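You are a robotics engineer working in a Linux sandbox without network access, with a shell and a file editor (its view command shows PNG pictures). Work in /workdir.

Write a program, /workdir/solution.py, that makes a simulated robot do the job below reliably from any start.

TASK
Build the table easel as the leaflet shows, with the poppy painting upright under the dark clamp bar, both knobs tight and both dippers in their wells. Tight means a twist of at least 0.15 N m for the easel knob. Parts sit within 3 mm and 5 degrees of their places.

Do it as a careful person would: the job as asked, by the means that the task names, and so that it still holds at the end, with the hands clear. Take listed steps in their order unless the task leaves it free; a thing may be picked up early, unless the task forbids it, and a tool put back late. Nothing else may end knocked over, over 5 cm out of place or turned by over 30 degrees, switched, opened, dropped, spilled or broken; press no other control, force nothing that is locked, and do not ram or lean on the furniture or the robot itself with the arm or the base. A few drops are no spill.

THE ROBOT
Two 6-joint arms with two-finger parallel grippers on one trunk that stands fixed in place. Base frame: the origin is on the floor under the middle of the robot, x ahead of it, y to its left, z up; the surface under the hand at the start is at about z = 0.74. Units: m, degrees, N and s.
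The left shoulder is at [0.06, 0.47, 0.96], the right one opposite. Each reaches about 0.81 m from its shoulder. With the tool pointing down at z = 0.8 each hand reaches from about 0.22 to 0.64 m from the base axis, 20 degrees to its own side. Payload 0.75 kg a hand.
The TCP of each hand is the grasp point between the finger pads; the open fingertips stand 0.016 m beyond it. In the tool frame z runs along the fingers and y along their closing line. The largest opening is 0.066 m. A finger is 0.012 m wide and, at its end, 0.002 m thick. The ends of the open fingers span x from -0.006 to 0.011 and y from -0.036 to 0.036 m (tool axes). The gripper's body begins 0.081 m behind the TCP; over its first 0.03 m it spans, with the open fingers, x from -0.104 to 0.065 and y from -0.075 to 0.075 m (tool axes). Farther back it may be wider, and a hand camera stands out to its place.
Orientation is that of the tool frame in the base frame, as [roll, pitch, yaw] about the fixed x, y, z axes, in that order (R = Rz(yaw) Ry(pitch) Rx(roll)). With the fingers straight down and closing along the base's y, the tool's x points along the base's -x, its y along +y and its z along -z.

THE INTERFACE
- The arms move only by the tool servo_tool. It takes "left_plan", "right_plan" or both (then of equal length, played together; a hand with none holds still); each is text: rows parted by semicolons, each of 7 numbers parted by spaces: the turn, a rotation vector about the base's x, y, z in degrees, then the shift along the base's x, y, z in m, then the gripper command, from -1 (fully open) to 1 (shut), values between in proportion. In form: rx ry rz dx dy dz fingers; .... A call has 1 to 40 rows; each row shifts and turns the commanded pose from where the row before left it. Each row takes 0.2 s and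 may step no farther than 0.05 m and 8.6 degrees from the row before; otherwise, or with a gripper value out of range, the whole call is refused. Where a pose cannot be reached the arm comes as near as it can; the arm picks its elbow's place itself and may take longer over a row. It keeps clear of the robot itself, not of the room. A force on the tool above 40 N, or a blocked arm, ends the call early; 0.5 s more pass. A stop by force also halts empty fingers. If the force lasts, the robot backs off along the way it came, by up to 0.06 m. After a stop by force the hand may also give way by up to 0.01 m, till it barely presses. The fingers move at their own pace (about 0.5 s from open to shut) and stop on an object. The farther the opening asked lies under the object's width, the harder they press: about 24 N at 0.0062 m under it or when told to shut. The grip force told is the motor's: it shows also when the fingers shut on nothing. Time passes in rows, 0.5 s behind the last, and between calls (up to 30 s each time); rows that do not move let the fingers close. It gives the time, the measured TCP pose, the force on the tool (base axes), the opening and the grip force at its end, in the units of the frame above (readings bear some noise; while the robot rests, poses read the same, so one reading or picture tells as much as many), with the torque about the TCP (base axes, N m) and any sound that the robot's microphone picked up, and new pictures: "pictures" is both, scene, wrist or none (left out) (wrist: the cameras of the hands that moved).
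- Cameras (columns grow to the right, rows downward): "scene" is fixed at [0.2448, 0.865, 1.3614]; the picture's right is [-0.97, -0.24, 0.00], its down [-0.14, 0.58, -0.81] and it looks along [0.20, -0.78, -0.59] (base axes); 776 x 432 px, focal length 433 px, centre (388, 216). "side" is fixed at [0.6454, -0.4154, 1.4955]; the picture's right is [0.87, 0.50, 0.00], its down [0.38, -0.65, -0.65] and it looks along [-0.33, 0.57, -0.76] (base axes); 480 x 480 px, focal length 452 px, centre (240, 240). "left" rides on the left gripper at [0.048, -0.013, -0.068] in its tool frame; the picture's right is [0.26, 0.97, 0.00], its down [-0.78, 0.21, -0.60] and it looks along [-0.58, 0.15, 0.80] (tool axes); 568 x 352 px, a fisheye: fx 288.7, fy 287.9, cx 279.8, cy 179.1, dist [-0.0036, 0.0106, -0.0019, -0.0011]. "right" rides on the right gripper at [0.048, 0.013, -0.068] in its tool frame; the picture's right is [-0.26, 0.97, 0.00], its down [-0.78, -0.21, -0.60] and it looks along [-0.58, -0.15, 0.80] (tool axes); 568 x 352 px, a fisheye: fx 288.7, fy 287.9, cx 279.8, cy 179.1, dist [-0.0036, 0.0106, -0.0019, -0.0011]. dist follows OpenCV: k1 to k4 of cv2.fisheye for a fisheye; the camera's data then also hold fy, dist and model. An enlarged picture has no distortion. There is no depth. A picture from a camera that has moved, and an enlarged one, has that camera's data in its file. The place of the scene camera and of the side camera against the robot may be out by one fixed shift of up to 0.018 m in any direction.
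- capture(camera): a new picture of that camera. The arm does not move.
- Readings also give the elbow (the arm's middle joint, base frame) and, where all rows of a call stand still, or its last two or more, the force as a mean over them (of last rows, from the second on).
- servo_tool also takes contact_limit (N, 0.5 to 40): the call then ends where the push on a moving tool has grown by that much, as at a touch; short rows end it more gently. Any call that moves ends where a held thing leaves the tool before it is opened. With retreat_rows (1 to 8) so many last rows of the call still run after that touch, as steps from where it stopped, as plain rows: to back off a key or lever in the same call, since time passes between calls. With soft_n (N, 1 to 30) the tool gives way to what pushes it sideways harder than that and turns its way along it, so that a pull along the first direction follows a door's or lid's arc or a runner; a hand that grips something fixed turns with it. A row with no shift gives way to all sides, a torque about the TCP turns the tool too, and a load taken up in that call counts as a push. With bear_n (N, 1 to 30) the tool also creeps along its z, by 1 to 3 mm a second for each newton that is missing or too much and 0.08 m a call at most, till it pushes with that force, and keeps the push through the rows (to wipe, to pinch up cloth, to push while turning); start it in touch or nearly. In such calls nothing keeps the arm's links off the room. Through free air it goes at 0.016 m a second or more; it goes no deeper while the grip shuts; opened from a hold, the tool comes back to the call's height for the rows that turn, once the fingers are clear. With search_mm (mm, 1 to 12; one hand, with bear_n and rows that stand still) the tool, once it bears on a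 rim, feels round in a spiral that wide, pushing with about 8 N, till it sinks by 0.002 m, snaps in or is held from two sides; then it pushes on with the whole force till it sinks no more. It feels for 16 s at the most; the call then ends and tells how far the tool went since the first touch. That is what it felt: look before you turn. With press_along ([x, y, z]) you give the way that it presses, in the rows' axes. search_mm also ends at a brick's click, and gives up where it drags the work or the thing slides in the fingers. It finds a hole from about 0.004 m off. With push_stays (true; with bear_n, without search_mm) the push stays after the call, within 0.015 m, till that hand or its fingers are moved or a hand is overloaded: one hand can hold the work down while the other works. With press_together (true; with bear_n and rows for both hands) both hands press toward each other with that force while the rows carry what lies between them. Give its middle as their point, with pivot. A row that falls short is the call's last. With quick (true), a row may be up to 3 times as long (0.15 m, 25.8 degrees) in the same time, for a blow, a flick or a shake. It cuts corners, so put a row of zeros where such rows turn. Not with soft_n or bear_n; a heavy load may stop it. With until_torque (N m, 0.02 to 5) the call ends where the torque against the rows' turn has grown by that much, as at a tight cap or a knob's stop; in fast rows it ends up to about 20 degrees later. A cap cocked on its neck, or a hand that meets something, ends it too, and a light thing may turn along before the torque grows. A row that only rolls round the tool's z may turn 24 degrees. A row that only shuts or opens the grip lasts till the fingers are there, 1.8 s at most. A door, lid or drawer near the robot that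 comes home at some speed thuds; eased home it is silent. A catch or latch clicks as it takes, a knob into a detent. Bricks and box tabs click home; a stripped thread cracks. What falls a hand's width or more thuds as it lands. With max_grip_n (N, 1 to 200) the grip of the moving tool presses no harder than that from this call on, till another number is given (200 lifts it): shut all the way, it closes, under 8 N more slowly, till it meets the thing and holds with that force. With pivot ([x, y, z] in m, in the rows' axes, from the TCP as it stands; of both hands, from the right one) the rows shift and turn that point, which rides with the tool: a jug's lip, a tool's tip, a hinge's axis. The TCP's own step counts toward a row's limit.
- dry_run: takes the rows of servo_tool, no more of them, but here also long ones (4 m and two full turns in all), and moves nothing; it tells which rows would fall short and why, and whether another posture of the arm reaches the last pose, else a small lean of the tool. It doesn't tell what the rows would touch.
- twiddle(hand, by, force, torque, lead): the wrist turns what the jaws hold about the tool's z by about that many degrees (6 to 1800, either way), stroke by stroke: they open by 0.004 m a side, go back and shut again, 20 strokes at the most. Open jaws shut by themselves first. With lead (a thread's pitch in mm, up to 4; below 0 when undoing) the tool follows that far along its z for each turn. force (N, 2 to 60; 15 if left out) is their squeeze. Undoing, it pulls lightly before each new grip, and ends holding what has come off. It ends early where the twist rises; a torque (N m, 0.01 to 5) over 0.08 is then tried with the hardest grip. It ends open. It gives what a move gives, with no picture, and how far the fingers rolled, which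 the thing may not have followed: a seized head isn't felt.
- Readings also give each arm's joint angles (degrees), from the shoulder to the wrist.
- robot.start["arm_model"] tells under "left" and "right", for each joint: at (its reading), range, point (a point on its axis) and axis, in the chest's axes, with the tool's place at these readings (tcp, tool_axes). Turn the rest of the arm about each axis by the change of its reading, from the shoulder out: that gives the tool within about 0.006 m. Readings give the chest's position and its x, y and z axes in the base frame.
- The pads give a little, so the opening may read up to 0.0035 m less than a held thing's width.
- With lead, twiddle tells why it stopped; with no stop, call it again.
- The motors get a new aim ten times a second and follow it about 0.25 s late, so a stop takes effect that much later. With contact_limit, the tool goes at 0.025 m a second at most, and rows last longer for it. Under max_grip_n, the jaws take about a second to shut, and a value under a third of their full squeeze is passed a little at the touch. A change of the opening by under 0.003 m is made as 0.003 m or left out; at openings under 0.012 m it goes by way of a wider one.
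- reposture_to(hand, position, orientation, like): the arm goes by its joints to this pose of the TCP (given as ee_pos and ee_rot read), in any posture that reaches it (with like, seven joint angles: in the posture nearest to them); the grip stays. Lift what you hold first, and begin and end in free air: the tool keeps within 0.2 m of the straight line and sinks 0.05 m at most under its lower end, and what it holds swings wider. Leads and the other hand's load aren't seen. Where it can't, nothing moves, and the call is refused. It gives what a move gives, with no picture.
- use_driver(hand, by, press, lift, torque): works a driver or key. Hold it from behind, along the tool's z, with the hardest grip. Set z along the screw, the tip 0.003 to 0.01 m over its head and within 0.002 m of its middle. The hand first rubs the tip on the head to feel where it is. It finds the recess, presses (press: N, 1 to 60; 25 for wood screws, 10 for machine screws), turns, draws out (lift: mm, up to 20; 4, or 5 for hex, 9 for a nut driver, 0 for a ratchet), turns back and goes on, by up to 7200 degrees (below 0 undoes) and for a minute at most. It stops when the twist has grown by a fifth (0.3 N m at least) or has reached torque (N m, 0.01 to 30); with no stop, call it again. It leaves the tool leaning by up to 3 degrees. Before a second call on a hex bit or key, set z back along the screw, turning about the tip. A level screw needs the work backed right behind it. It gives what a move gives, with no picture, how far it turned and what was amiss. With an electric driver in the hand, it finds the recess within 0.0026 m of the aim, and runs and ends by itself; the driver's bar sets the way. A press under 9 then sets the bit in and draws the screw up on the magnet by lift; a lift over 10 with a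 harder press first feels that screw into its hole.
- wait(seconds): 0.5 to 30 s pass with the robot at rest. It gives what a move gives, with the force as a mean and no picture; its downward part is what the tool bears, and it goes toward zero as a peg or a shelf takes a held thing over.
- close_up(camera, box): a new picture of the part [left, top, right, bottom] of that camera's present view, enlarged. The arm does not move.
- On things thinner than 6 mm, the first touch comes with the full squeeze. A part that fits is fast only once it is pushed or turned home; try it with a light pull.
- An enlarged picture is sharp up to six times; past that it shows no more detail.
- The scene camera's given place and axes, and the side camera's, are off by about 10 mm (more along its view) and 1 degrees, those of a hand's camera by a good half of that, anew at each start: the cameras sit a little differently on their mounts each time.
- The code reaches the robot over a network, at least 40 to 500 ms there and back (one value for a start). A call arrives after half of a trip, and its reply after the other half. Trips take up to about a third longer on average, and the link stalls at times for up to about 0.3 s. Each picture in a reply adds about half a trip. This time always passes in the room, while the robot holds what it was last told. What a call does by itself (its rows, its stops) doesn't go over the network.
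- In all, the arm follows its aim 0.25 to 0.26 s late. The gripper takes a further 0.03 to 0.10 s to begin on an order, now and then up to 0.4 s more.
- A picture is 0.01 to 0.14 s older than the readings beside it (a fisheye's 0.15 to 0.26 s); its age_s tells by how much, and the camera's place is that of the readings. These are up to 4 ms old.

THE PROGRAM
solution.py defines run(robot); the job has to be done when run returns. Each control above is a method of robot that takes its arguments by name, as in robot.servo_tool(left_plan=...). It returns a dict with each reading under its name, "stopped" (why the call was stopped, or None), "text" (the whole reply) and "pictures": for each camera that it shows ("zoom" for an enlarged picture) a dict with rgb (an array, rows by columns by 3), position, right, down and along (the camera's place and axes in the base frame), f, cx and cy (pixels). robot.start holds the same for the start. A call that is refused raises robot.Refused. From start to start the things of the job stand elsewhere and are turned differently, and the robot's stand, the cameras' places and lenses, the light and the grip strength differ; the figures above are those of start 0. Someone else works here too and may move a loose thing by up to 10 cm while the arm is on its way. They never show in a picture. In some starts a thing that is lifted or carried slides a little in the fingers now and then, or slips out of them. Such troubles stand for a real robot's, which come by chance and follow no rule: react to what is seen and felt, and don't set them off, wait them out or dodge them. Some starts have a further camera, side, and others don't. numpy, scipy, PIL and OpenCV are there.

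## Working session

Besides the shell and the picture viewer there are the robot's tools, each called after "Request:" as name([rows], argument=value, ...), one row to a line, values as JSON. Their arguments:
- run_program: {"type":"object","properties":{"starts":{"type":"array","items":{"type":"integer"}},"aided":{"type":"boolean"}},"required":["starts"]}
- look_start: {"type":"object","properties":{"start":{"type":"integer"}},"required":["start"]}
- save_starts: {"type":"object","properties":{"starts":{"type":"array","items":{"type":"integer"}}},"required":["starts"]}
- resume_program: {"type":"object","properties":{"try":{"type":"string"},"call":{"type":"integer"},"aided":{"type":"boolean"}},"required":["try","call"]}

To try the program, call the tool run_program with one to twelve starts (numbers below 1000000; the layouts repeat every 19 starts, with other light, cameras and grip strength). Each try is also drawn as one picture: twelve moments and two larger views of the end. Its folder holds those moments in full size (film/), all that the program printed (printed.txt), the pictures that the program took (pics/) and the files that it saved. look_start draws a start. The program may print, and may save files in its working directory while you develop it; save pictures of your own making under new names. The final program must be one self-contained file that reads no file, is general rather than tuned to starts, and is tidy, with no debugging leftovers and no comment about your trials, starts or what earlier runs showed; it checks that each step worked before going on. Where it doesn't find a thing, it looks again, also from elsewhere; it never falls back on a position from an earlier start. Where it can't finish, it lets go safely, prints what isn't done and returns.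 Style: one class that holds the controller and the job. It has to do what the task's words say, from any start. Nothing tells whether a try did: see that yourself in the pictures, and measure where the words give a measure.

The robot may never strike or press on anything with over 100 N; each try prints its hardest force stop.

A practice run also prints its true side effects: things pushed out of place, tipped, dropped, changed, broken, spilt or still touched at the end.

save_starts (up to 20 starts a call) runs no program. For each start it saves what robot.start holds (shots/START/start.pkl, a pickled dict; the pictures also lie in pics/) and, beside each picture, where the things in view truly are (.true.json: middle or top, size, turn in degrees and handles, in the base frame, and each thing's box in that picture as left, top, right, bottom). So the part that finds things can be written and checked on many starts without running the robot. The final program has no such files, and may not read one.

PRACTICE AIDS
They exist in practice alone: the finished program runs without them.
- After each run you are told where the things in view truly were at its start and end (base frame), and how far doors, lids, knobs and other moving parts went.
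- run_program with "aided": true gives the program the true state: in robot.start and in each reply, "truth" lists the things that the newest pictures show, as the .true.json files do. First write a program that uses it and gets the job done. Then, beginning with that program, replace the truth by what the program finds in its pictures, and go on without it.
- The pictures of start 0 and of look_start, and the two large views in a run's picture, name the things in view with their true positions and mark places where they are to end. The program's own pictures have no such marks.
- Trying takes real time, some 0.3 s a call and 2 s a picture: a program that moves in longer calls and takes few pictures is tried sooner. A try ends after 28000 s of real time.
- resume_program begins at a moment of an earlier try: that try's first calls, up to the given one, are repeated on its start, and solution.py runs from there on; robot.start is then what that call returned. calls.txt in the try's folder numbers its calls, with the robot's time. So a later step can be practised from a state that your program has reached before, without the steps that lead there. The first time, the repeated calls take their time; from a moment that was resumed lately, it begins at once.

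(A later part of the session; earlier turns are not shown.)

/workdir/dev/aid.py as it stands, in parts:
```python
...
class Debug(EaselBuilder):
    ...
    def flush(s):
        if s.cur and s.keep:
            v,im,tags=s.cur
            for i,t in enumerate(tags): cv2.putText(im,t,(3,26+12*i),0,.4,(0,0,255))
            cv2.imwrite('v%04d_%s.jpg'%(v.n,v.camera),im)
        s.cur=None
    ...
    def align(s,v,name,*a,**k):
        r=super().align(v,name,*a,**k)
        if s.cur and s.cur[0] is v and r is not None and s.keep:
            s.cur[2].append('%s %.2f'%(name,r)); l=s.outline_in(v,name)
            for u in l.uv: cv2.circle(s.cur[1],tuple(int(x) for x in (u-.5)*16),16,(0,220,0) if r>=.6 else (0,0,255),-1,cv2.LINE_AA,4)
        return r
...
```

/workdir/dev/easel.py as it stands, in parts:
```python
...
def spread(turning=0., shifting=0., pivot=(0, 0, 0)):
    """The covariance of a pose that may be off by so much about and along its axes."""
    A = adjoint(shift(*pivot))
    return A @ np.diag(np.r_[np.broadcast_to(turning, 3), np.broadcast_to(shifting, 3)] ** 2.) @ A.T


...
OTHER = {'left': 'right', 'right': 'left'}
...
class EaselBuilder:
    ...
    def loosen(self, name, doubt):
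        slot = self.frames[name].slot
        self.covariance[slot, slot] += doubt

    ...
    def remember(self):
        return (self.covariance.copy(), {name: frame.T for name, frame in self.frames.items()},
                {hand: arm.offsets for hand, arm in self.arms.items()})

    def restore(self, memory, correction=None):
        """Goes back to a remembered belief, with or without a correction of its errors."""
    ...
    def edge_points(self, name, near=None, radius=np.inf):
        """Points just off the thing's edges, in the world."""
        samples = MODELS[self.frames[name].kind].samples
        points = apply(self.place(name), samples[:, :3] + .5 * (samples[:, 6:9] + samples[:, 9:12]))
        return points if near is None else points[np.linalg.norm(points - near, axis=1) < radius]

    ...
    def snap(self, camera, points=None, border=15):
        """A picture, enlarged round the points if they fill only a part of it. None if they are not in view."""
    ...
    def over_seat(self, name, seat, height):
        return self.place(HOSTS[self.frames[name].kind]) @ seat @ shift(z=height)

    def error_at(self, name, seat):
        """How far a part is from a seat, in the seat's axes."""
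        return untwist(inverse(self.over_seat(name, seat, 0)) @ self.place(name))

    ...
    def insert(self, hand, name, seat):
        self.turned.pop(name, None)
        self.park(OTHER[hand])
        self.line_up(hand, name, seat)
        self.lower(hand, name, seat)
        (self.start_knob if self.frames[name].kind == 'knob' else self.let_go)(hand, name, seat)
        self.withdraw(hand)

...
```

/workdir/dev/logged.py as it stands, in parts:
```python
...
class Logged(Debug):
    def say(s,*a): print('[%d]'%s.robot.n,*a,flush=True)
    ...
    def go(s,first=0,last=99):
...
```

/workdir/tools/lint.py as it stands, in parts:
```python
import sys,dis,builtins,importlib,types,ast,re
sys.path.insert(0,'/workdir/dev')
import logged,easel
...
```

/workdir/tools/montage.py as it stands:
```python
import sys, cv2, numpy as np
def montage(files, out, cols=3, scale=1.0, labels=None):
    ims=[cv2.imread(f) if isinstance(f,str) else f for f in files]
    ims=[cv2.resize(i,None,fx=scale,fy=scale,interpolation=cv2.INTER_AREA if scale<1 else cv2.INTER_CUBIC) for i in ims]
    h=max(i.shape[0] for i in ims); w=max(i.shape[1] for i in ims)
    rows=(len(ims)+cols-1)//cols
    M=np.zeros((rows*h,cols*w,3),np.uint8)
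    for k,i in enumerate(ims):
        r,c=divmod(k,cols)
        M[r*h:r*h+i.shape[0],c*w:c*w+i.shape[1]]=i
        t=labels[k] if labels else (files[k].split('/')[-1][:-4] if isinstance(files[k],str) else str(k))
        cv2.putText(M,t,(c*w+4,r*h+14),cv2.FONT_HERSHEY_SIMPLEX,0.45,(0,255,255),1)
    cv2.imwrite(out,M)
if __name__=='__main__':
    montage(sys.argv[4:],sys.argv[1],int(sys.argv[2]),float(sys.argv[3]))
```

```bash
cd /workdir && for k in 57 58 59 60 68 70 72 73 74; do echo "-- $k"; grep -h 'etback\|!!\|refit\|stopover' runs/044_start$k/printed.txt | cut -c1-120; done; grep -v '^$' runs/044_start63/printed.txt | sed -n '/STEP 14/,$p' | cut -c1-170 | head -60
```

```text
-- 57
-- 58
Setback: the clamp bar is not where it was seen
  !! call 472 servo_tool stopped in row 13 (right hand): the held thing left the tool; the commanded pose is now the mea
Setback: the clamp bar slipped out of the fingers
-- 59
Setback: the knob 2 is not where it was seen
-- 60
Setback: the post 1 caught on its way down
Setback: the ledge caught on its way down
Setback: the dipper 1 is not where it was seen
-- 68
-- 70
Setback: the knob 2 caught on its way down
Setback: the dipper 2 caught on its way down
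-- 72
[77] stopover [431.  -2.]
  !! call 93 servo_tool stopped in row 7 (right hand): the arm was blocked; the commanded pose is now the measured one [
  !! call 95 servo_tool stopped in row 7 (right hand): the force on the tool passed its limit at 40 N (the readings are 
Setback: the right arm found no clear way
Setback: the post 2 caught on its way down
Setback: the knob 2 caught on its way down
Setback: the knob 2 caught on its way down
-- 73
[53] stopover [472. -74.]
Setback: the post 2 caught on its way down
Setback: the dipper 2 is not where it was seen
-- 74
Setback: the dipper 2 is not where it was seen
[1054] STEP 14 fitting the dipper
[1054] pick dipper 1 right skew 0 merit 2.80 [-4. -1. 36.] [ 0.17  0.04 -0.98]
[1066]   closed [ 0.1  0.2  0.1  0.1 -0.8 -0.4] [ 0.3  1.8  0.1  0.4 -0.  -1.8] 41.1 marks 25
[1069]   load kept [ 0.3  1.8  0.1  0.4 -0.  -1.8] blur 1.1 41.1
[1072]   load kept [ 0.3  1.8  0.1  0.4 -0.  -1.8] blur 1.2 41.1
[1074]   load kept [ 0.3  1.8  0.1  0.4 -0.  -1.8] blur 1.3 41.1
[1077]   inspect False [1.21 0.99 1.75 1.04 1.12 0.72]
[1081]   inspect True [0.5  0.51 1.74 0.56 0.31 0.43]
[1084]   inspect True [0.48 0.48 1.74 0.49 0.28 0.41]
[1085]       settle dipper 1 True 1 made good 5.1 [ 0.1  0.4  0.3 -0.9  1.4 -5. ]
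[1087]   load kept [-0.3  0.5 -0.   0.6 -0.  -1.7] blur 1.0 41.1
[1091]       came 7 [ 0.1 -0.3  0.2  0.  -0.   1. ]
[1092]       slid 9 [-0.1  0.1  0.1 -0.7 -0.7  0.4] [-7.7, -8.8, 3.7]
[1093]       slid -1 [ 0.6 -0.5  0.1  3.   1.   6.4] [2.0, 0.6, 7.6]
[1095]   load MOVED [-0.4 -2.3 -0.1  1.7 -0.  -2.3] blur 1.4 41.1
[1096]       slid -0 [ 0.5 -0.7 -0.1  3.1  1.   6.7] [9.8, 8.4, 1.8]
[1097]       slid -2 [ 0.6 -0.8  0.1  4.4  1.9  7.6] [-3.8, -5.6, 6.2]
[1097]   lowered [ 0.6 -0.8  0.1  4.4  1.9  5.2] [-3.8, -5.6, 6.2]
[1104]   inspect False [0.7  0.5  0.5  0.4  0.5  3.31]
[1107]   inspect False [0.7  0.5  0.5  0.4  0.5  3.31]
[1110]   inspect False [0.7  0.5  0.5  0.4  0.5  3.31]
[1113]   inspect True [1.07 1.28 2.06 0.86 2.31 1.55]
[1116]   inspect True [2.87 2.72 2.87 1.78 1.92 2.11]
[1116]   seated False [ 8.1  1.3 -0.   1.1 -0.5 -5.5]
[1116] refit dipper 1
[1127]       settle right True 4 made good 6.4 [-0.1  0.3 -0.1  0.6  0.8 -2.1]
Setback: the dipper 1 is not where it was seen
[1146] search ['dipper 1']
[1146]    found dipper 1 0.44  [ 396. -143.  768.] up [0. 0. 1.] yaw 80 5
[1160] searched; lost set()
[1160] pick dipper 2 right skew 0 merit 2.80 [ 4.  1. 36.] [-0.17 -0.04 -0.98]
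[1171]   closed [-0.2 -0.1  0.2  0.4 -0.9 -0.4] [ 0.4 -1.7  0.1  1.1  0.  -0.7] 41.1 marks 23
[1174]   load kept [ 0.4 -1.7  0.1  1.1  0.  -0.7] blur 1.2 41.1
[1177]   load kept [ 0.4 -1.7  0.1  1.1  0.  -0.7] blur 1.3 41.1
[1180]   load kept [ 0.4 -1.7  0.1  1.1  0.  -0.7] blur 1.4 41.1
[1183]   load MOVED [0.4 0.1 0.1 3.6 0.  1.2] blur 1.7 40.8
[1186]   load MOVED [ 0.3 -0.8  0.1  1.4  0.   1.3] blur 2.0 40.2
[1189]   inspect False [1.99 1.63 2.23 0.93 1.24 1.04]
[1189]   inspect False [1.99 1.63 2.23 0.93 1.24 1.04]
[1189]   inspect False [1.99 1.63 2.23 0.93 1.24 1.04]
[1193]   inspect False [1.99 1.63 2.23 0.93 1.23 1.04]
[1193]   inspect False [1.99 1.63 2.23 0.93 1.23 1.04]
[1193]   inspect False [1.99 1.63 2.23 0.93 1.23 1.04]
Setback: the dipper 2 and its place could not be seen together
[1207] search ['dipper 1']
[1207]    found dipper 1 0.36 askew [175. -79. 757.] up [-0.18 -0.11  0.98] yaw 154 5
[1237] searched; lost {'dipper 1'}
[1240]   load lostmeas [ -5.    4.4  -1.5  -3.7  -1.9 -17.9] blur 1.8 38.1
[1243]   load MOVED [ -5.   -0.9  -1.7  -1.3  -2.  -19. ] blur 2.0 38.1
[1246]   inspect False [1.12 0.81 4.69 0.72 0.77 0.71]
[1250]   inspect False [1.12 0.81 4.69 0.72 0.77 0.71]
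[1254]   inspect True [2.95 4.11 6.15 2.45 0.98 3.17]
[1257]   inspect False [2.95 4.11 6.15 2.45 0.98 3.17]
[1260]   inspect True [2.19 3.51 6.15 1.56 0.49 2.26]
[1263]   inspect False [2.19 3.51 6.15 1.56 0.49 2.26]
[1265]       settle dipper 2 False 2 made good 12.5 [ 0.4 -0.7 -0.5  7.7 -2.9 10.5]
[1267]   load lostmeas [ -6.6 -43.9  -7.4   5.7   0.8 -20.2] blur 3.5 38.1
  !! call 1275 servo_tool stopped in row 4 (right hand): the force on the tool passed its limit at 40 N (the readings are from after the stop); the commanded pose is now 
[1279]       came 16 [ 0.4 -0.4  0.1  0.8  0.7  4.4]
[1280]       slid 9 [ 0.6 -1.2  0.2  3.8  1.5 11.2] [-13.7, -15.3, 18.8]
```

```bash
cd /workdir && ls runs/044_start62/ | tr '\n' ' ' | cut -c1-1500; python3 tools/montage.py view/a.png 3 0.8 runs/044_start62/v0127* runs/044_start62/v0130* runs/044_start62/v0144* runs/044_start62/v0166* runs/044_start62/v0169* runs/044_start62/v0209*
```

```text
calls.txt ck_s0.pk ck_s1.pk ck_s2.pk ck_s3.pk ck_s4.pk ck_s5.pk ck_s6.pk film film.png pics printed.txt sends.txt solution.py v0003_left.jpg v0006_left.jpg v0009_left.jpg v0014_right.jpg v0017_right.jpg v0020_right.jpg v0024_scene.jpg v0026_side.jpg v0028_scene.jpg v0030_scene.jpg v0032_scene.jpg v0034_side.jpg v0036_side.jpg v0038_side.jpg v0041_left.jpg v0045_left.jpg v0049_right.jpg v0052_right.jpg v0057_left.jpg v0060_left.jpg v0064_left.jpg v0067_left.jpg v0070_left.jpg v0076_left.jpg v0080_left.jpg v0083_left.jpg v0089_left.jpg v0092_left.jpg v0095_left.jpg v0098_left.jpg v0104_left.jpg v0109_left.jpg v0112_left.jpg v0116_left.jpg v0119_left.jpg v0122_left.jpg v0124_left.jpg v0127_right.jpg v0130_right.jpg v0132_left.jpg v0144_left.jpg v0149_scene.jpg v0151_scene.jpg v0153_scene.jpg v0155_side.jpg v0157_side.jpg v0159_side.jpg v0161_left.jpg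 v0163_left.jpg v0166_right.jpg v0169_right.jpg v0172_left.jpg v0184_left.jpg v0189_scene.jpg v0191_scene.jpg v0193_scene.jpg v0195_side.jpg v0197_side.jpg v0199_side.jpg v0201_left.jpg v0203_left.jpg v0206_right.jpg v0209_right.jpg v0211_left.jpg v0219_left.jpg v0225_scene.jpg v0227_scene.jpg v0229_scene.jpg v0231_side.jpg v0233_side.jpg v0235_side.jpg v0237_left.jpg v0239_left.jpg v0242_right.jpg v0245_right.jpg v0248_right.jpg v0251_left.jpg v0271_left.jpg v0277_left.jpg v0284_left.jpg v0286_scene.jpg v0288_side.jpg views.pk 
```

View /workdir/view/a.png

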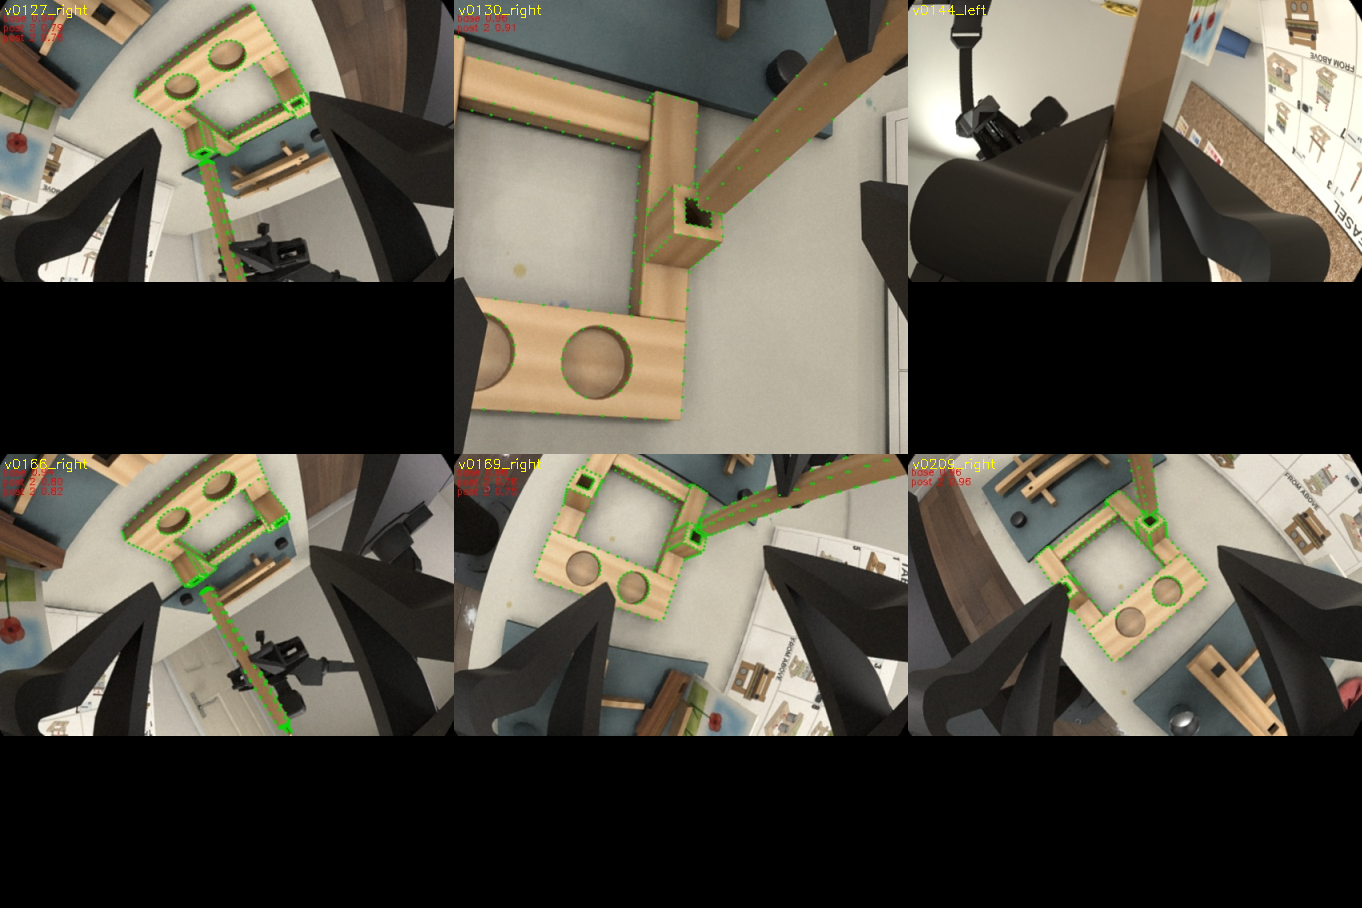

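```bash
cd /workdir && for r in 033 044; do echo $r; cat runs/${r}_*/printed.txt | grep -o 'the [a-z]* .*caught' | sed 's/ [12]//' | sort | uniq -c; done; grep '== s5' runs/044_start62/printed.txt; sed -n '70,110p' dev/aid.py; cat > solution.py <<'EOF'
import sys; sys.path.insert(0,'/workdir/dev')
from logged import *
class L(Logged):
    def peek(s,hand,name,seat,tag):
        m=s.remember(); e0=s.error_at(name,seat); w=OTHER[hand]
        spot=s.over_seat(name,seat,36)[:3,3]
        v=s.snap(w,s.edge_points('base',spot,40)); s.align(v,'base'); s.loosen(name,spread(.3,3)); r=s.align(v,name); s.flush()
        s.say('   peek',tag,r,e0.round(1),s.error_at(name,seat).round(1),s.arms[hand].read.round(1)); s.restore(m)
    def come_down(s,hand,name,seat):
        s.peek(hand,name,seat,'hover'); super().come_down(hand,name,seat); s.peek(hand,name,seat,'down')
    def slide(s,hand,name,seat,height,*a):
        super().slide(hand,name,seat,height,*a)
        if height>10: s.peek(hand,name,seat,'slid')
    attempts=2
def run(robot):
    b=L(robot,'/workdir/runs/044_start62/ck_s5.pk'); b.go(6,6)
EOF
```

```text
033
      7 the dipper caught
      6 the knob caught
      1 the post caught
044
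      2 the dipper caught
      3 the knob caught
      1 the ledge caught
      8 the post caught
== s5 call 104 t=247 cpu=181
        s.flush(); s.calls=s.robot.n; d={k:v for k,v in s.__dict__.items() if k not in('robot','reply','cur','record')}
        pickle.dump(d,open(f'ck_{tag}.pk','wb')); print(f'== {tag} call {s.calls} t={s.reply["time_s"]:.0f} cpu={time.process_time():.0f}')
    def flush(s):
        if s.cur and s.keep:
            v,im,tags=s.cur
            for i,t in enumerate(tags): cv2.putText(im,t,(3,26+12*i),0,.4,(0,0,255))
            cv2.imwrite('v%04d_%s.jpg'%(v.n,v.camera),im)
        s.cur=None
    def view(s,camera,picture):
        s.flush(); v=super().view(camera,picture); v.n=s.robot.n; s.cur=(v,cv2.cvtColor(picture['rgb'],cv2.COLOR_RGB2BGR),[]); return v
    def align(s,v,name,*a,**k):
        r=super().align(v,name,*a,**k)
        if s.cur and s.cur[0] is v and r is not None and s.keep:
            s.cur[2].append('%s %.2f'%(name,r)); l=s.outline_in(v,name)
            for u in l.uv: cv2.circle(s.cur[1],tuple(int(x) for x in (u-.5)*16),16,(0,220,0) if r>=.6 else (0,0,255),-1,cv2.LINE_AA,4)
        return r
    def truth(s,*words):
        r=s.robot.capture(camera='scene')
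        for t in r.get('truth',[]):
            if any(w in t['name'] for w in words): print('   truth',{k:v for k,v in t.items() if k!='size'})
def sd(C): return np.sqrt(np.diag(C))
def offline(ck):
    b=Debug.__new__(Debug); b.__dict__.update(load(ck)); b.cur=None; b.keep=False; return b
```

Request:
resume_program(try="044_start62", call=104)

```text
start 62: the program ran to its end; ended at 343 s after 64 calls; force stops 0; side effects: none; picture: runs/045_start62/film.png
truly, at the start (base frame, m): easel base middle [0.57, 0.032, 0.773], turned -92.0 degrees; easel post middle [0.505, 0.395, 0.773], turned -90.0 degrees; water dipper middle [0.382, -0.166, 0.769], turned 64.0 degrees; easel post middle [0.505, 0.345, 0.773], turned -90.0 degrees; water dipper middle [0.396, -0.263, 0.769], turned -86.0 degrees; easel ledge middle [0.466, -0.213, 0.776], turned -86.0 degrees; poppy painting middle [0.643, -0.202, 0.824], turned -86.0 degrees; easel clamp bar middle [0.587, -0.195, 0.765], turned -98.0 degrees; easel head rail middle [0.505, 0.285, 0.772], turned 0.0 degrees; easel knob middle [0.387, 0.157, 0.749], turned -68.0 degrees; easel knob middle [0.615, 0.217, 0.758], turned -90.0 degrees; easel parts board middle [0.508, -0.211, 0.759], turned -86.0 degrees; easel parts board middle [0.505, 0.305, 0.752], turned -90.0 degrees
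truly, at the end (base frame, m): easel base middle [0.453, 0.069, 0.773], turned 0.0 degrees; easel post middle [0.528, 0.099, 0.896], turned 180.0 degrees; water dipper middle [0.382, -0.166, 0.769], turned 64.0 degrees; easel post middle [0.505, 0.345, 0.773], turned -90.0 degrees; water dipper middle [0.396, -0.263, 0.769], turned -86.0 degrees; easel ledge middle [0.466, -0.213, 0.776], turned -86.0 degrees; poppy painting middle [0.643, -0.202, 0.824], turned -86.0 degrees; easel clamp bar middle [0.587, -0.195, 0.765], turned -98.0 degrees; easel head rail middle [0.505, 0.285, 0.772], turned 0.0 degrees; easel knob middle [0.377, 0.261, 0.758], turned -133.0 degrees; easel knob middle [0.615, 0.217, 0.758], turned -90.0 degrees
ALL DONE
```

```bash
cd /workdir && cat runs/045*/log.txt | cut -c1-200; ls runs/045*/ | grep right | tr '\n' ' '
```

```text
[104] STEP 6 fitting the post
[104] pick post 2 left skew 0 merit 2.89 [ -0.   5. 130.] [ 0.   -0.94 -0.34]
[118]   closed [-0.1  0.  -0.2  0.5  0.5 -0.2] [ 0.2  0.  -0.1  0.6  0.1 -0.4] 14.9 marks 17
[121]   load kept [ 0.2  0.  -0.1  0.6  0.1 -0.4] blur 5.3 14.9
[124]   load kept [ 0.2  0.  -0.1  0.6  0.1 -0.4] blur 6.5 14.9
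[126]   load kept [ 0.2  0.  -0.1  0.6  0.1 -0.4] blur 7.5 14.9
[129]   inspect True [0.67 0.34 1.15 1.01 1.89 0.94]
[132]   inspect True [0.39 0.27 0.81 0.51 0.63 0.72]
[134]    peek hover 0.8571428571428571 [ 0.6  0.8 -0.3 -2.5  1.5 49.1] [ 0.7  0.9 -0.1 -2.9  1.2 49.1] [  19.1   42.1   80.7   91.9   69.8 -124.4]
[137]   load kept [0.6 0.2 0.2 1.  0.3 0.1] blur 2.8 14.9
[141]       came 7 [-0.1 -0.1 -0.2 -0.  -0.6  0.9]
[143]    peek down 0.95 [-0.1 -0.1 -0.2 -0.  -0.6 40.4] [ 0.  -0.1  0.2 -0.  -1.1 40.5] [  19.3   43.2   81.    93.5   69.7 -127.1]
[144]       slid 33 [ 0.  -0.  -0.1 -0.3 -0.6  0.9] [-5.6, 3.9, 2.0]
[146]    peek slid 0.875 [ 0.  -0.  -0.1 -0.3 -0.6 33.9] [ 0.2 -0.   0.3  0.1 -0.8 33.7] [  19.5   44.    80.9   93.7   69.3 -127.6]
[147]       slid 26 [-0.4 -0.4  0.2  1.9 -2.5  6.1] [-4.9, 3.8, 4.4]
[149]    peek slid 0.7142857142857143 [-0.4 -0.4  0.2  1.9 -2.5 32.1] [ 0.3 -0.3 -0.  -0.1 -0.7 27.1] [  19.7   44.9   80.9   94.6   69.4 -129.1]
[151]   load kept [0.6 0.2 0.2 1.  0.3 0.1] blur 3.9 14.9
[152]       slid 17 [-0.3 -0.3 -0.   1.3 -2.2  1.5] [-8.5, 3.1, 2.7]
[154]    peek slid 0.9166666666666666 [-0.3 -0.3 -0.   1.3 -2.2 18.5] [ 0.8  0.1  0.1  0.4  0.2 18.1] [  19.9   46.2   80.3   95.    69.4 -129.6]
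[155]       slid 8 [-0.8 -0.2  0.4  2.4 -3.9  8.6] [-4.8, 3.4, 6.7]
[156]       slid 11 [-0.7 -0.2  0.3  1.3 -2.8  3.8] [3.7, -1.6, 2.0]
[158]    peek slid 0.8461538461538461 [-0.7 -0.2  0.3  1.3 -2.8 14.3] [ 0.6 -0.   0.2  0.1 -0.  13.5] [  19.9   46.6   80.7   95.8   69.3 -130.6]
[159]       slid 4 [-0.5 -0.1  0.3  1.  -2.5  5.4] [-8.4, 3.5, 4.3]
[160]       slid -2 [-0.9  0.   0.3  2.5 -4.  10.8] [-9.6, 6.4, 8.5]
[160]   lowered [-0.9  0.   0.3  2.5 -4.   8.6] [-9.6, 6.4, 8.5]
[167]   inspect True [0.52 0.28 0.5  0.42 0.85 1.15]
[167]   seated True [ 0.  -0.1 -0.1 -0.1  0.   0.6]
== s6 call 167 t=337 cpu=2
ALL DONE
v0129_right.jpg v0132_right.jpg v0134_right.jpg v0143_right.jpg v0146_right.jpg v0149_right.jpg v0154_right.jpg v0158_right.jpg v0167_right.jpg 
```

```bash
cd /workdir && python3 tools/montage.py view/a.png 3 0.8 runs/045_start62/v0143* runs/045_start62/v0146* runs/045_start62/v0149*; grep -n "SOCKET\|def post\|'post'" src/20_shapes.py src/30_vision.py
```

```text
src/20_shapes.py:6:POST_X, POST_LENGTH, STUD_TIP, SOCKET_DEPTH = 75., 240., 263., 36.
src/20_shapes.py:114:    'post': [prism([square(6, 0), square(8, 4), square(8, 235), square(5.5, POST_LENGTH)]), tube(3, 241, 257, ANY)],
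src/30_vision.py:134:    'post': look(PALE, rests=[[90, 0, 0]], marks=[([0, 1, z], Y, BRASS) for z in (246, 250, 254)], marks_vary=(.5, .35, .15)),
```

View /workdir/view/a.png

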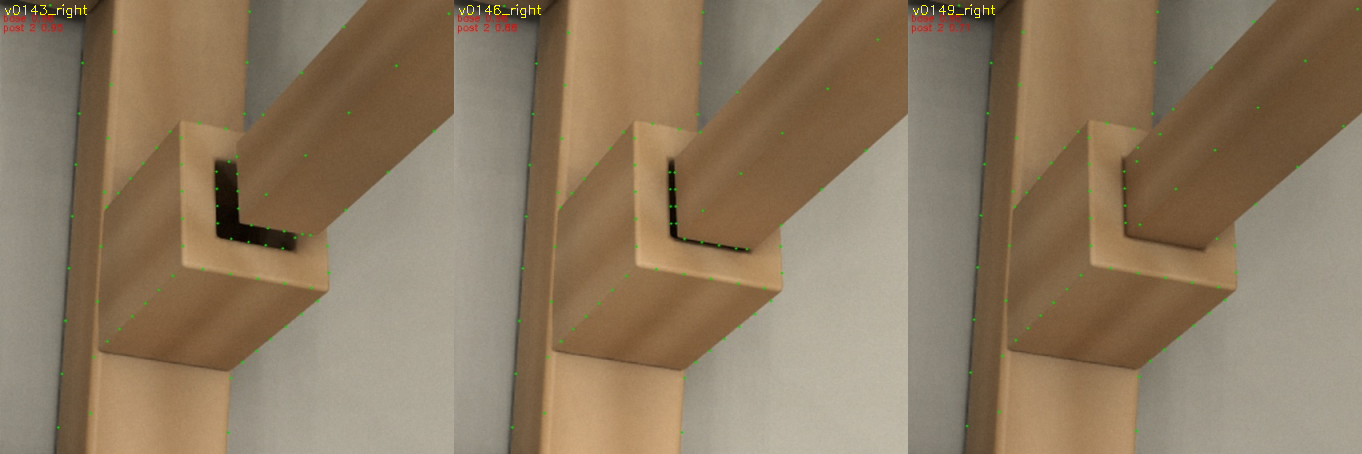

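```bash
cd /workdir && cat src/57_finding.py; sed -n 120,150p src/30_vision.py; grep -n "dipper" src/20_shapes.py
```

```text
    # ------------------------------------------------------------ finding

    def retain(self, view, views):
        """Adds a view to those that are searched. A hand's view gets a frame that stays when the arm moves on."""
        if view.camera in HANDS:
            view.frame = f'view {len(views)}'
            self.add(view.frame, view.camera + ' camera', np.eye(4), np.zeros((6, 6)))
            self.attach(view.frame, 'table', np.zeros((6, 6)))
        view.distances, view.level = edge_distances(view.tones), np.percentile(view.tones[::3, ::3, 0], 90)
        view.arms = covered(view.picture, self.place(view.frame), self.all_solids(but=[*self.things(), *self.lost]))
        views.append(view)

    def set_aside(self, views, name):
        """Marks in the views what the arms and the other things account for."""
        others = [self.solids(other)[other in BOARDS:] for other in self.things() if name not in self.lineage(other)]
        for view in views:
            view.eye = self.place(view.frame)
            view.taken = view.arms | covered(view.picture, view.eye, [solid for solids in others for solid in solids])

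    @staticmethod
    def score(views, kind, poses, tolerance=1.2, count=150):
        """How well the thing, at each of these poses, explains the views."""
        sums, middles = np.zeros((6 if tolerance else 2, len(poses))), apply(poses, MODELS[kind].middle[None])[:, 0]
        for view in views:
            chosen = np.flatnonzero(in_frame(view.picture, apply(inverse(view.eye), middles), -30))
            if len(chosen):
                sums[:, chosen] += agreement(view, kind, poses[chosen], tolerance, count)
        return merged(sums)

    def dropper(self, kind):
        """A function that lowers or raises poses of a thing till it lies on the table, a board or a rack."""
        heights = np.full((FIELD[1] - FIELD[0]) // CELL, self.place('table')[2, 3] + 2 * (kind not in SEATS), np.float32)
        for board in BOARDS if kind in SEATS else ():
            for solid in self.solids(board)[:1 if kind == 'painting' else None] if board in self.frames else ():
                cv2.fillConvexPoly(heights, np.int32((solid[4:, 1::-1] - FIELD[0, ::-1]) / CELL), solid[4:, 2].mean())
        feet = MODELS[kind].samples[:, :3]
        feet = feet[np.any([rest[2, :3] @ feet.T < (rest[2, :3] @ feet.T).min() + 8 for rest in LOOKS[kind].rests], 0)]

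        def drop(poses):
            points = apply(np.float32(poses), np.float32(feet))
            cells = np.clip((points[..., :2] - FIELD[0]) / CELL, 0, np.subtract(heights.shape, 1)).astype(int)
            return shift(z=(heights[cells[..., 0], cells[..., 1]] - points[..., 2]).max(1) + 1.7 * (kind == 'knob') * poses[:, 2, 2]) @ poses
        return drop

    def climb(self, views, kind, poses, stages, drop=None):
        """Improves the poses by random steps, keeping fewer at each stage. With drop they stay as they rest."""
        body = MODELS[kind]
        for keep, step in stages:
            brood = 1000 // keep
            tries = np.repeat(poses[:keep], brood, 0)
            change = self.random.normal(size=(len(tries), 6)) * self.random.uniform(0, 1.6 * step, (len(tries), 1))
            change[:, :3] *= 50 / np.maximum(np.abs(tries[:, :3, :3]) @ body.radii, 25)
            change *= [0, 0, 1, 1, 1, 0] if drop else [1, 1, 1, 1, 1, .6]
            change[::brood] = 0
            middles = apply(tries, body.middle[None])[:, 0]
            tries = shift(*(middles + change[:, 3:]).T) @ turned(change[:, :3]) @ shift(*-middles.T) @ tries
            tries = drop(tries) if drop else tries
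            scores = self.score(views, kind, tries, max(.7 * step, 1.2), 40 if step > 3 else 90).reshape(-1, brood)
            poses = tries.reshape(-1, brood, 4, 4)[np.arange(len(scores)), scores.argmax(1)][np.argsort(-scores.max(1))]
        return poses

    def guesses(self, kind, count=40000):
        """Random poses in which a thing may stand; the painting stands only in its holder."""
        rests = LOOKS[kind].rests[self.random.integers(len(LOOKS[kind].rests), size=count)] @ shift(*-MODELS[kind].middle)
        x, y, yaw = self.random.uniform([*FIELD[0], 0], [*FIELD[1], 360], (count, 3)).T
        if kind == 'painting':
            return (self.place('right board') @ shift(y / 10, HOLDER_Y) @ turn(Z, yaw // 180 * 180) @ rests)[:600]
        if kind in BOARDS:
            y, yaw = np.abs(y) * BOARDS[kind], yaw / 6 - 120
        return shift(x, y) @ turn(Z, yaw) @ rests

    def seek(self, views, name, kind):
        """The pose of a thing that explains the views best, its score and whether it lies askew."""
        self.set_aside(views, name)
        drop, middle = self.dropper(kind), MODELS[kind].middle
        poses = drop(self.guesses(kind))
        for keep, tolerance, count in ((3000, 0, 12), (100, 8, 40)):
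            poses = poses[np.argsort(-self.score(views, kind, poses, tolerance, count))[:keep]]
        poses = self.climb(views, kind, poses, [(100, 9), (40, 5), (16, 3)], drop)[:6]
        if kind not in BOARDS:
            middles = apply(poses, middle[None])[:, 0].T
            poses = np.r_[poses, shift(*middles) @ turn(Z, 180) @ shift(*-middles) @ poses]
        poses = self.climb(views, kind, poses, [(12, 2.5), (12, 1.5), (4, 1)], drop)
        askew = self.climb(views, kind, poses, [(4, 4), (4, 3), (4, 2), (2, 1)])[0] if kind in SEATS else poses[0]
        resting, free = self.score(views, kind, np.array([poses[0], askew]))
        tilt, rise = np.linalg.norm(askew[2, :3] - poses[0, 2, :3]) / DEG, (apply(askew, middle) - apply(poses[0], middle))[2]
        if free > resting + .05 and (tilt > 6 * 25 / MODELS[kind].radii[:2].clip(25, 60).max() or abs(rise) > 4):
            return Record(T=askew, score=free, askew=True)
        return Record(T=poses[0], score=resting, askew=False)

    def enter(self, name, kind, found):
        """Takes a thing that was found into the belief. It shares the error of the things that were seen with it."""
        A = adjoint(pose(found.T[:3, :3].T, MODELS[kind].middle))
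        doubt = spread([3, 3, 2], [3, 3, 2.5]) if found.askew else spread([.3, .3, 2], [3, 3, .4])
        anchor = next((other for other in ('base', *BOARDS) if other != name and other in self.things()), 'table')
        self.add(name, anchor, inverse(self.place(anchor)) @ found.T, A @ doubt @ A.T, kind)
        self.attach(name, 'table', spread([0, 0, 2], [30, 30, 0]) * (anchor == 'table'))
        self.lost.discard(name)

    def relocate(self, views, name):
        """Seeks a thing afresh and takes over what is found, unless its old place does as well. Tells whether it moved."""
        kind = name.rstrip(' 12')
        found = self.seek(views, name, kind)
        if name in self.things():
            kept = self.climb(views, kind, self.place(name)[None], [(1, 1.2)])
            if found.score < max(self.score(views, kind, kept)[0] + .03, .35):
                return False
        self.enter(name, kind, found)
        if max([0] + [self.align(view, name) or 0 for view in views]) < FITS and found.score < .45 and name in SOUGHT[2:]:
            self.lost.add(name)
        return True

    def register(self, view, names):
        """Finds out how the camera stands to the things as a whole, then aligns each. Gives those that fit."""
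        frame, before = view.frame, self.remember()
        view.eye, view.taken = self.place(frame), view.arms
        counts = {name: len(self.outline_in(view, name).uv) for name in names}
        names = sorted((name for name in names if counts[name] > 11), key=lambda name: -counts[name])
        if not names:
            return []
        anchor, root = self.place(names[0]), np.linalg.cholesky(self.doubt(names[0], frame) + VIEW_NOISE)
        size, tries = np.linalg.norm(root[3:]), np.zeros((1, 6))
        if size > 5:
            for share in np.geomspace(1.2, .1, 6):
                tries = np.repeat(tries, 600 // len(tries), 0)
                tries += share * self.random.normal(size=tries.shape) * self.random.random((len(tries), 1)) ** .5
                errors = tries @ root.T
                moves = anchor @ shift(*errors[:, 3:].T) @ turned(errors[:, :3]) @ inverse(anchor)
                sums = sum(agreement(view, self.frames[name].kind, moves @ self.place(name), max(share * size / 3, 1.5), 40)
                           for name in names[:7])
                tries = tries[np.argsort(-merged(sums) * (1 - (tries ** 2).sum(1) / 300))[:20]]
            self.measure(names[0], frame, root @ tries[0], spread(.7, 2.5))
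        fitting = [name for name in names if (self.align(view, name) or 0) >= FITS]
        if 2 * sum(counts[name] for name in fitting) < sum(counts[name] for name in names):
            self.restore(before)
            return []
        return fitting

    return Record(tone=tone, vary=[vary, .13, .07], rests=turned(rests), marks_vary=marks_vary,
                  marks=np.reshape([np.concatenate(mark) for mark in marks], (-1, 9)))


GRASS, SKY, CANVAS, BRASS, PLASTIC, STEEL = np.array(
    [[-.7, .29, -.07], [-.33, -.22, -.13], [-.35, .15, .05], [-.9, .75, .22], [-1.1, -.08, -.02], [-.4, -.03, 0]])
LOOKS = {
    'base': look(PALE),
    'left board': look(TEAL),
    'right board': look(TEAL),
    'painting': look([.1, .03, .01], rests=[[0, 0, 0], [0, 180, 0]], marks=[mark for x in (-80, -60, 60, 80) for mark in (
        ([x, -2, 12], -Y, GRASS), ([x, -2, 138], -Y, SKY), ([x, 2, 90], Y, CANVAS))]),
    'ledge': look(PALE),
    'clamp bar': look([-.73, .35, .22], rests=[[0, 0, 0], [-12.3, 0, 0]]),
    'post': look(PALE, rests=[[90, 0, 0]], marks=[([0, 1, z], Y, BRASS) for z in (246, 250, 254)], marks_vary=(.5, .35, .15)),
    'head rail': look(PALE),
    'dipper': look([-.8, -.1, -.05], .6),
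    'knob': look(PLASTIC, .35, rests=[[0, 0, 0], [90, 0, 0]], marks=[
        mark for side in (X, Y, -X, -Y) for mark in ((6 * side + 18 * Z, Z, PLASTIC), (6 * side, -Z, STEEL))]),
}


def edge_distances(tones):
    """For each of eight directions, the distance (quarter pixels) to the nearest edge that faces that way."""
    smooth = cv2.GaussianBlur(tones * np.float32([1, 1.4, 1.4]), (0, 0), .8)
    slopes = np.array([cv2.Sobel(smooth, cv2.CV_32F, *order) for order in ((1, 0), (0, 1))]) / 8
    dx, dy = np.take_along_axis(slopes, np.argmax((slopes ** 2).sum(0), 2)[None, :, :, None], 3)[..., 0]
    edges = cv2.Canny(np.int16(1000 * dx), np.int16(1000 * dy), 22, 40, L2gradient=True) > 0
    facing = np.arctan2(dy, dx) / DEG
    apart = [cv2.distanceTransform(np.uint8(~edges | (np.abs(wrap(2 * facing - 45 * k)) > 42)), cv2.DIST_L2, 3) for k in range(8)]
    return np.uint8(np.minimum(4 * np.array(apart), 255))
125:    'dipper': [tube(20, 0, 38, ANY), hoop(0 * Z, 20, -1, 1, ANY), hoop(39.5 * Z, 21, 1, 1, ANY)],
```

```bash
cd /workdir && python3 tools/montage.py view/a.png 4 0.6 runs/044_start63/v1081* runs/044_start63/v1084* runs/044_start63/v1095* runs/044_start63/v1104* runs/044_start63/v1107* runs/044_start63/v1113* runs/044_start63/v1116* runs/044_start63/v112[0-9]_* runs/044_start63/v113[0-3]_*; ls runs/044_start63/v11[0-4]* | sed 's/.*\///' | tr '\n' ' '
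```

```text
v1104_left.jpg v1107_left.jpg v1110_left.jpg v1113_right.jpg v1116_right.jpg v1122_right.jpg v1129_right.jpg v1136_scene.jpg v1138_scene.jpg v1140_scene.jpg v1142_side.jpg v1144_side.jpg v1146_side.jpg v1149_left.jpg [ WARN:0@0.023] global loadsave.cpp:275 findDecoder imread_('runs/044_start63/v113[0-3]_*'): can't open/read file: check file path/integrity
Traceback (most recent call last):
  File "/workdir/tools/montage.py", line 15, in <module>
    montage(sys.argv[4:],sys.argv[1],int(sys.argv[2]),float(sys.argv[3]))
    ~~~~~~~^^^^^^^^^^^^^^^^^^^^^^^^^^^^^^^^^^^^^^^^^^^^^^^^^^^^^^^^^^^^^^
  File "/workdir/tools/montage.py", line 4, in montage
    ims=[cv2.resize(i,None,fx=scale,fy=scale,interpolation=cv2.INTER_AREA if scale<1 else cv2.INTER_CUBIC) for i in ims]
         ~~~~~~~~~~^^^^^^^^^^^^^^^^^^^^^^^^^^^^^^^^^^^^^^^^^^^^^^^^^^^^^^^^^^^^^^^^^^^^^^^^^^^^^^^^^^^^^^^
cv2.error: OpenCV(4.12.0) /io/opencv/modules/imgproc/src/resize.cpp:4208: error: (-215:Assertion failed) !ssize.empty() in function 'resize'
```

View /workdir/view/a.png

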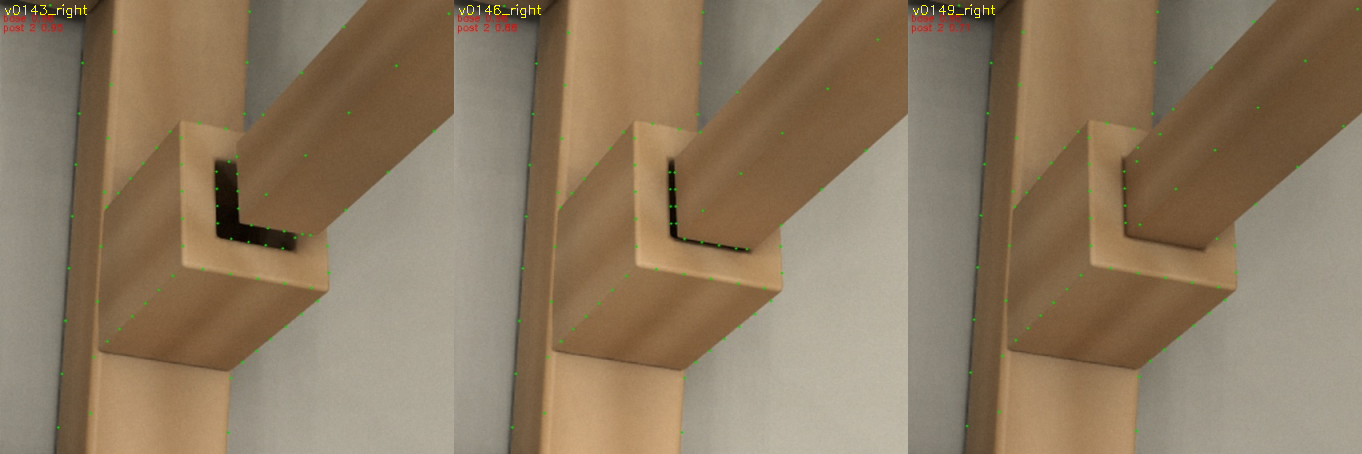

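```bash
cd /workdir && R=runs/044_start63; python3 tools/montage.py view/a.png 4 0.62 $R/v1081* $R/v1084* $R/v1095* $R/v1104* $R/v1107* $R/v1110* $R/v1113* $R/v1116* $R/v1122* $R/v1129* $R/v1138* $R/v1144*
```

```text
(no output)
```

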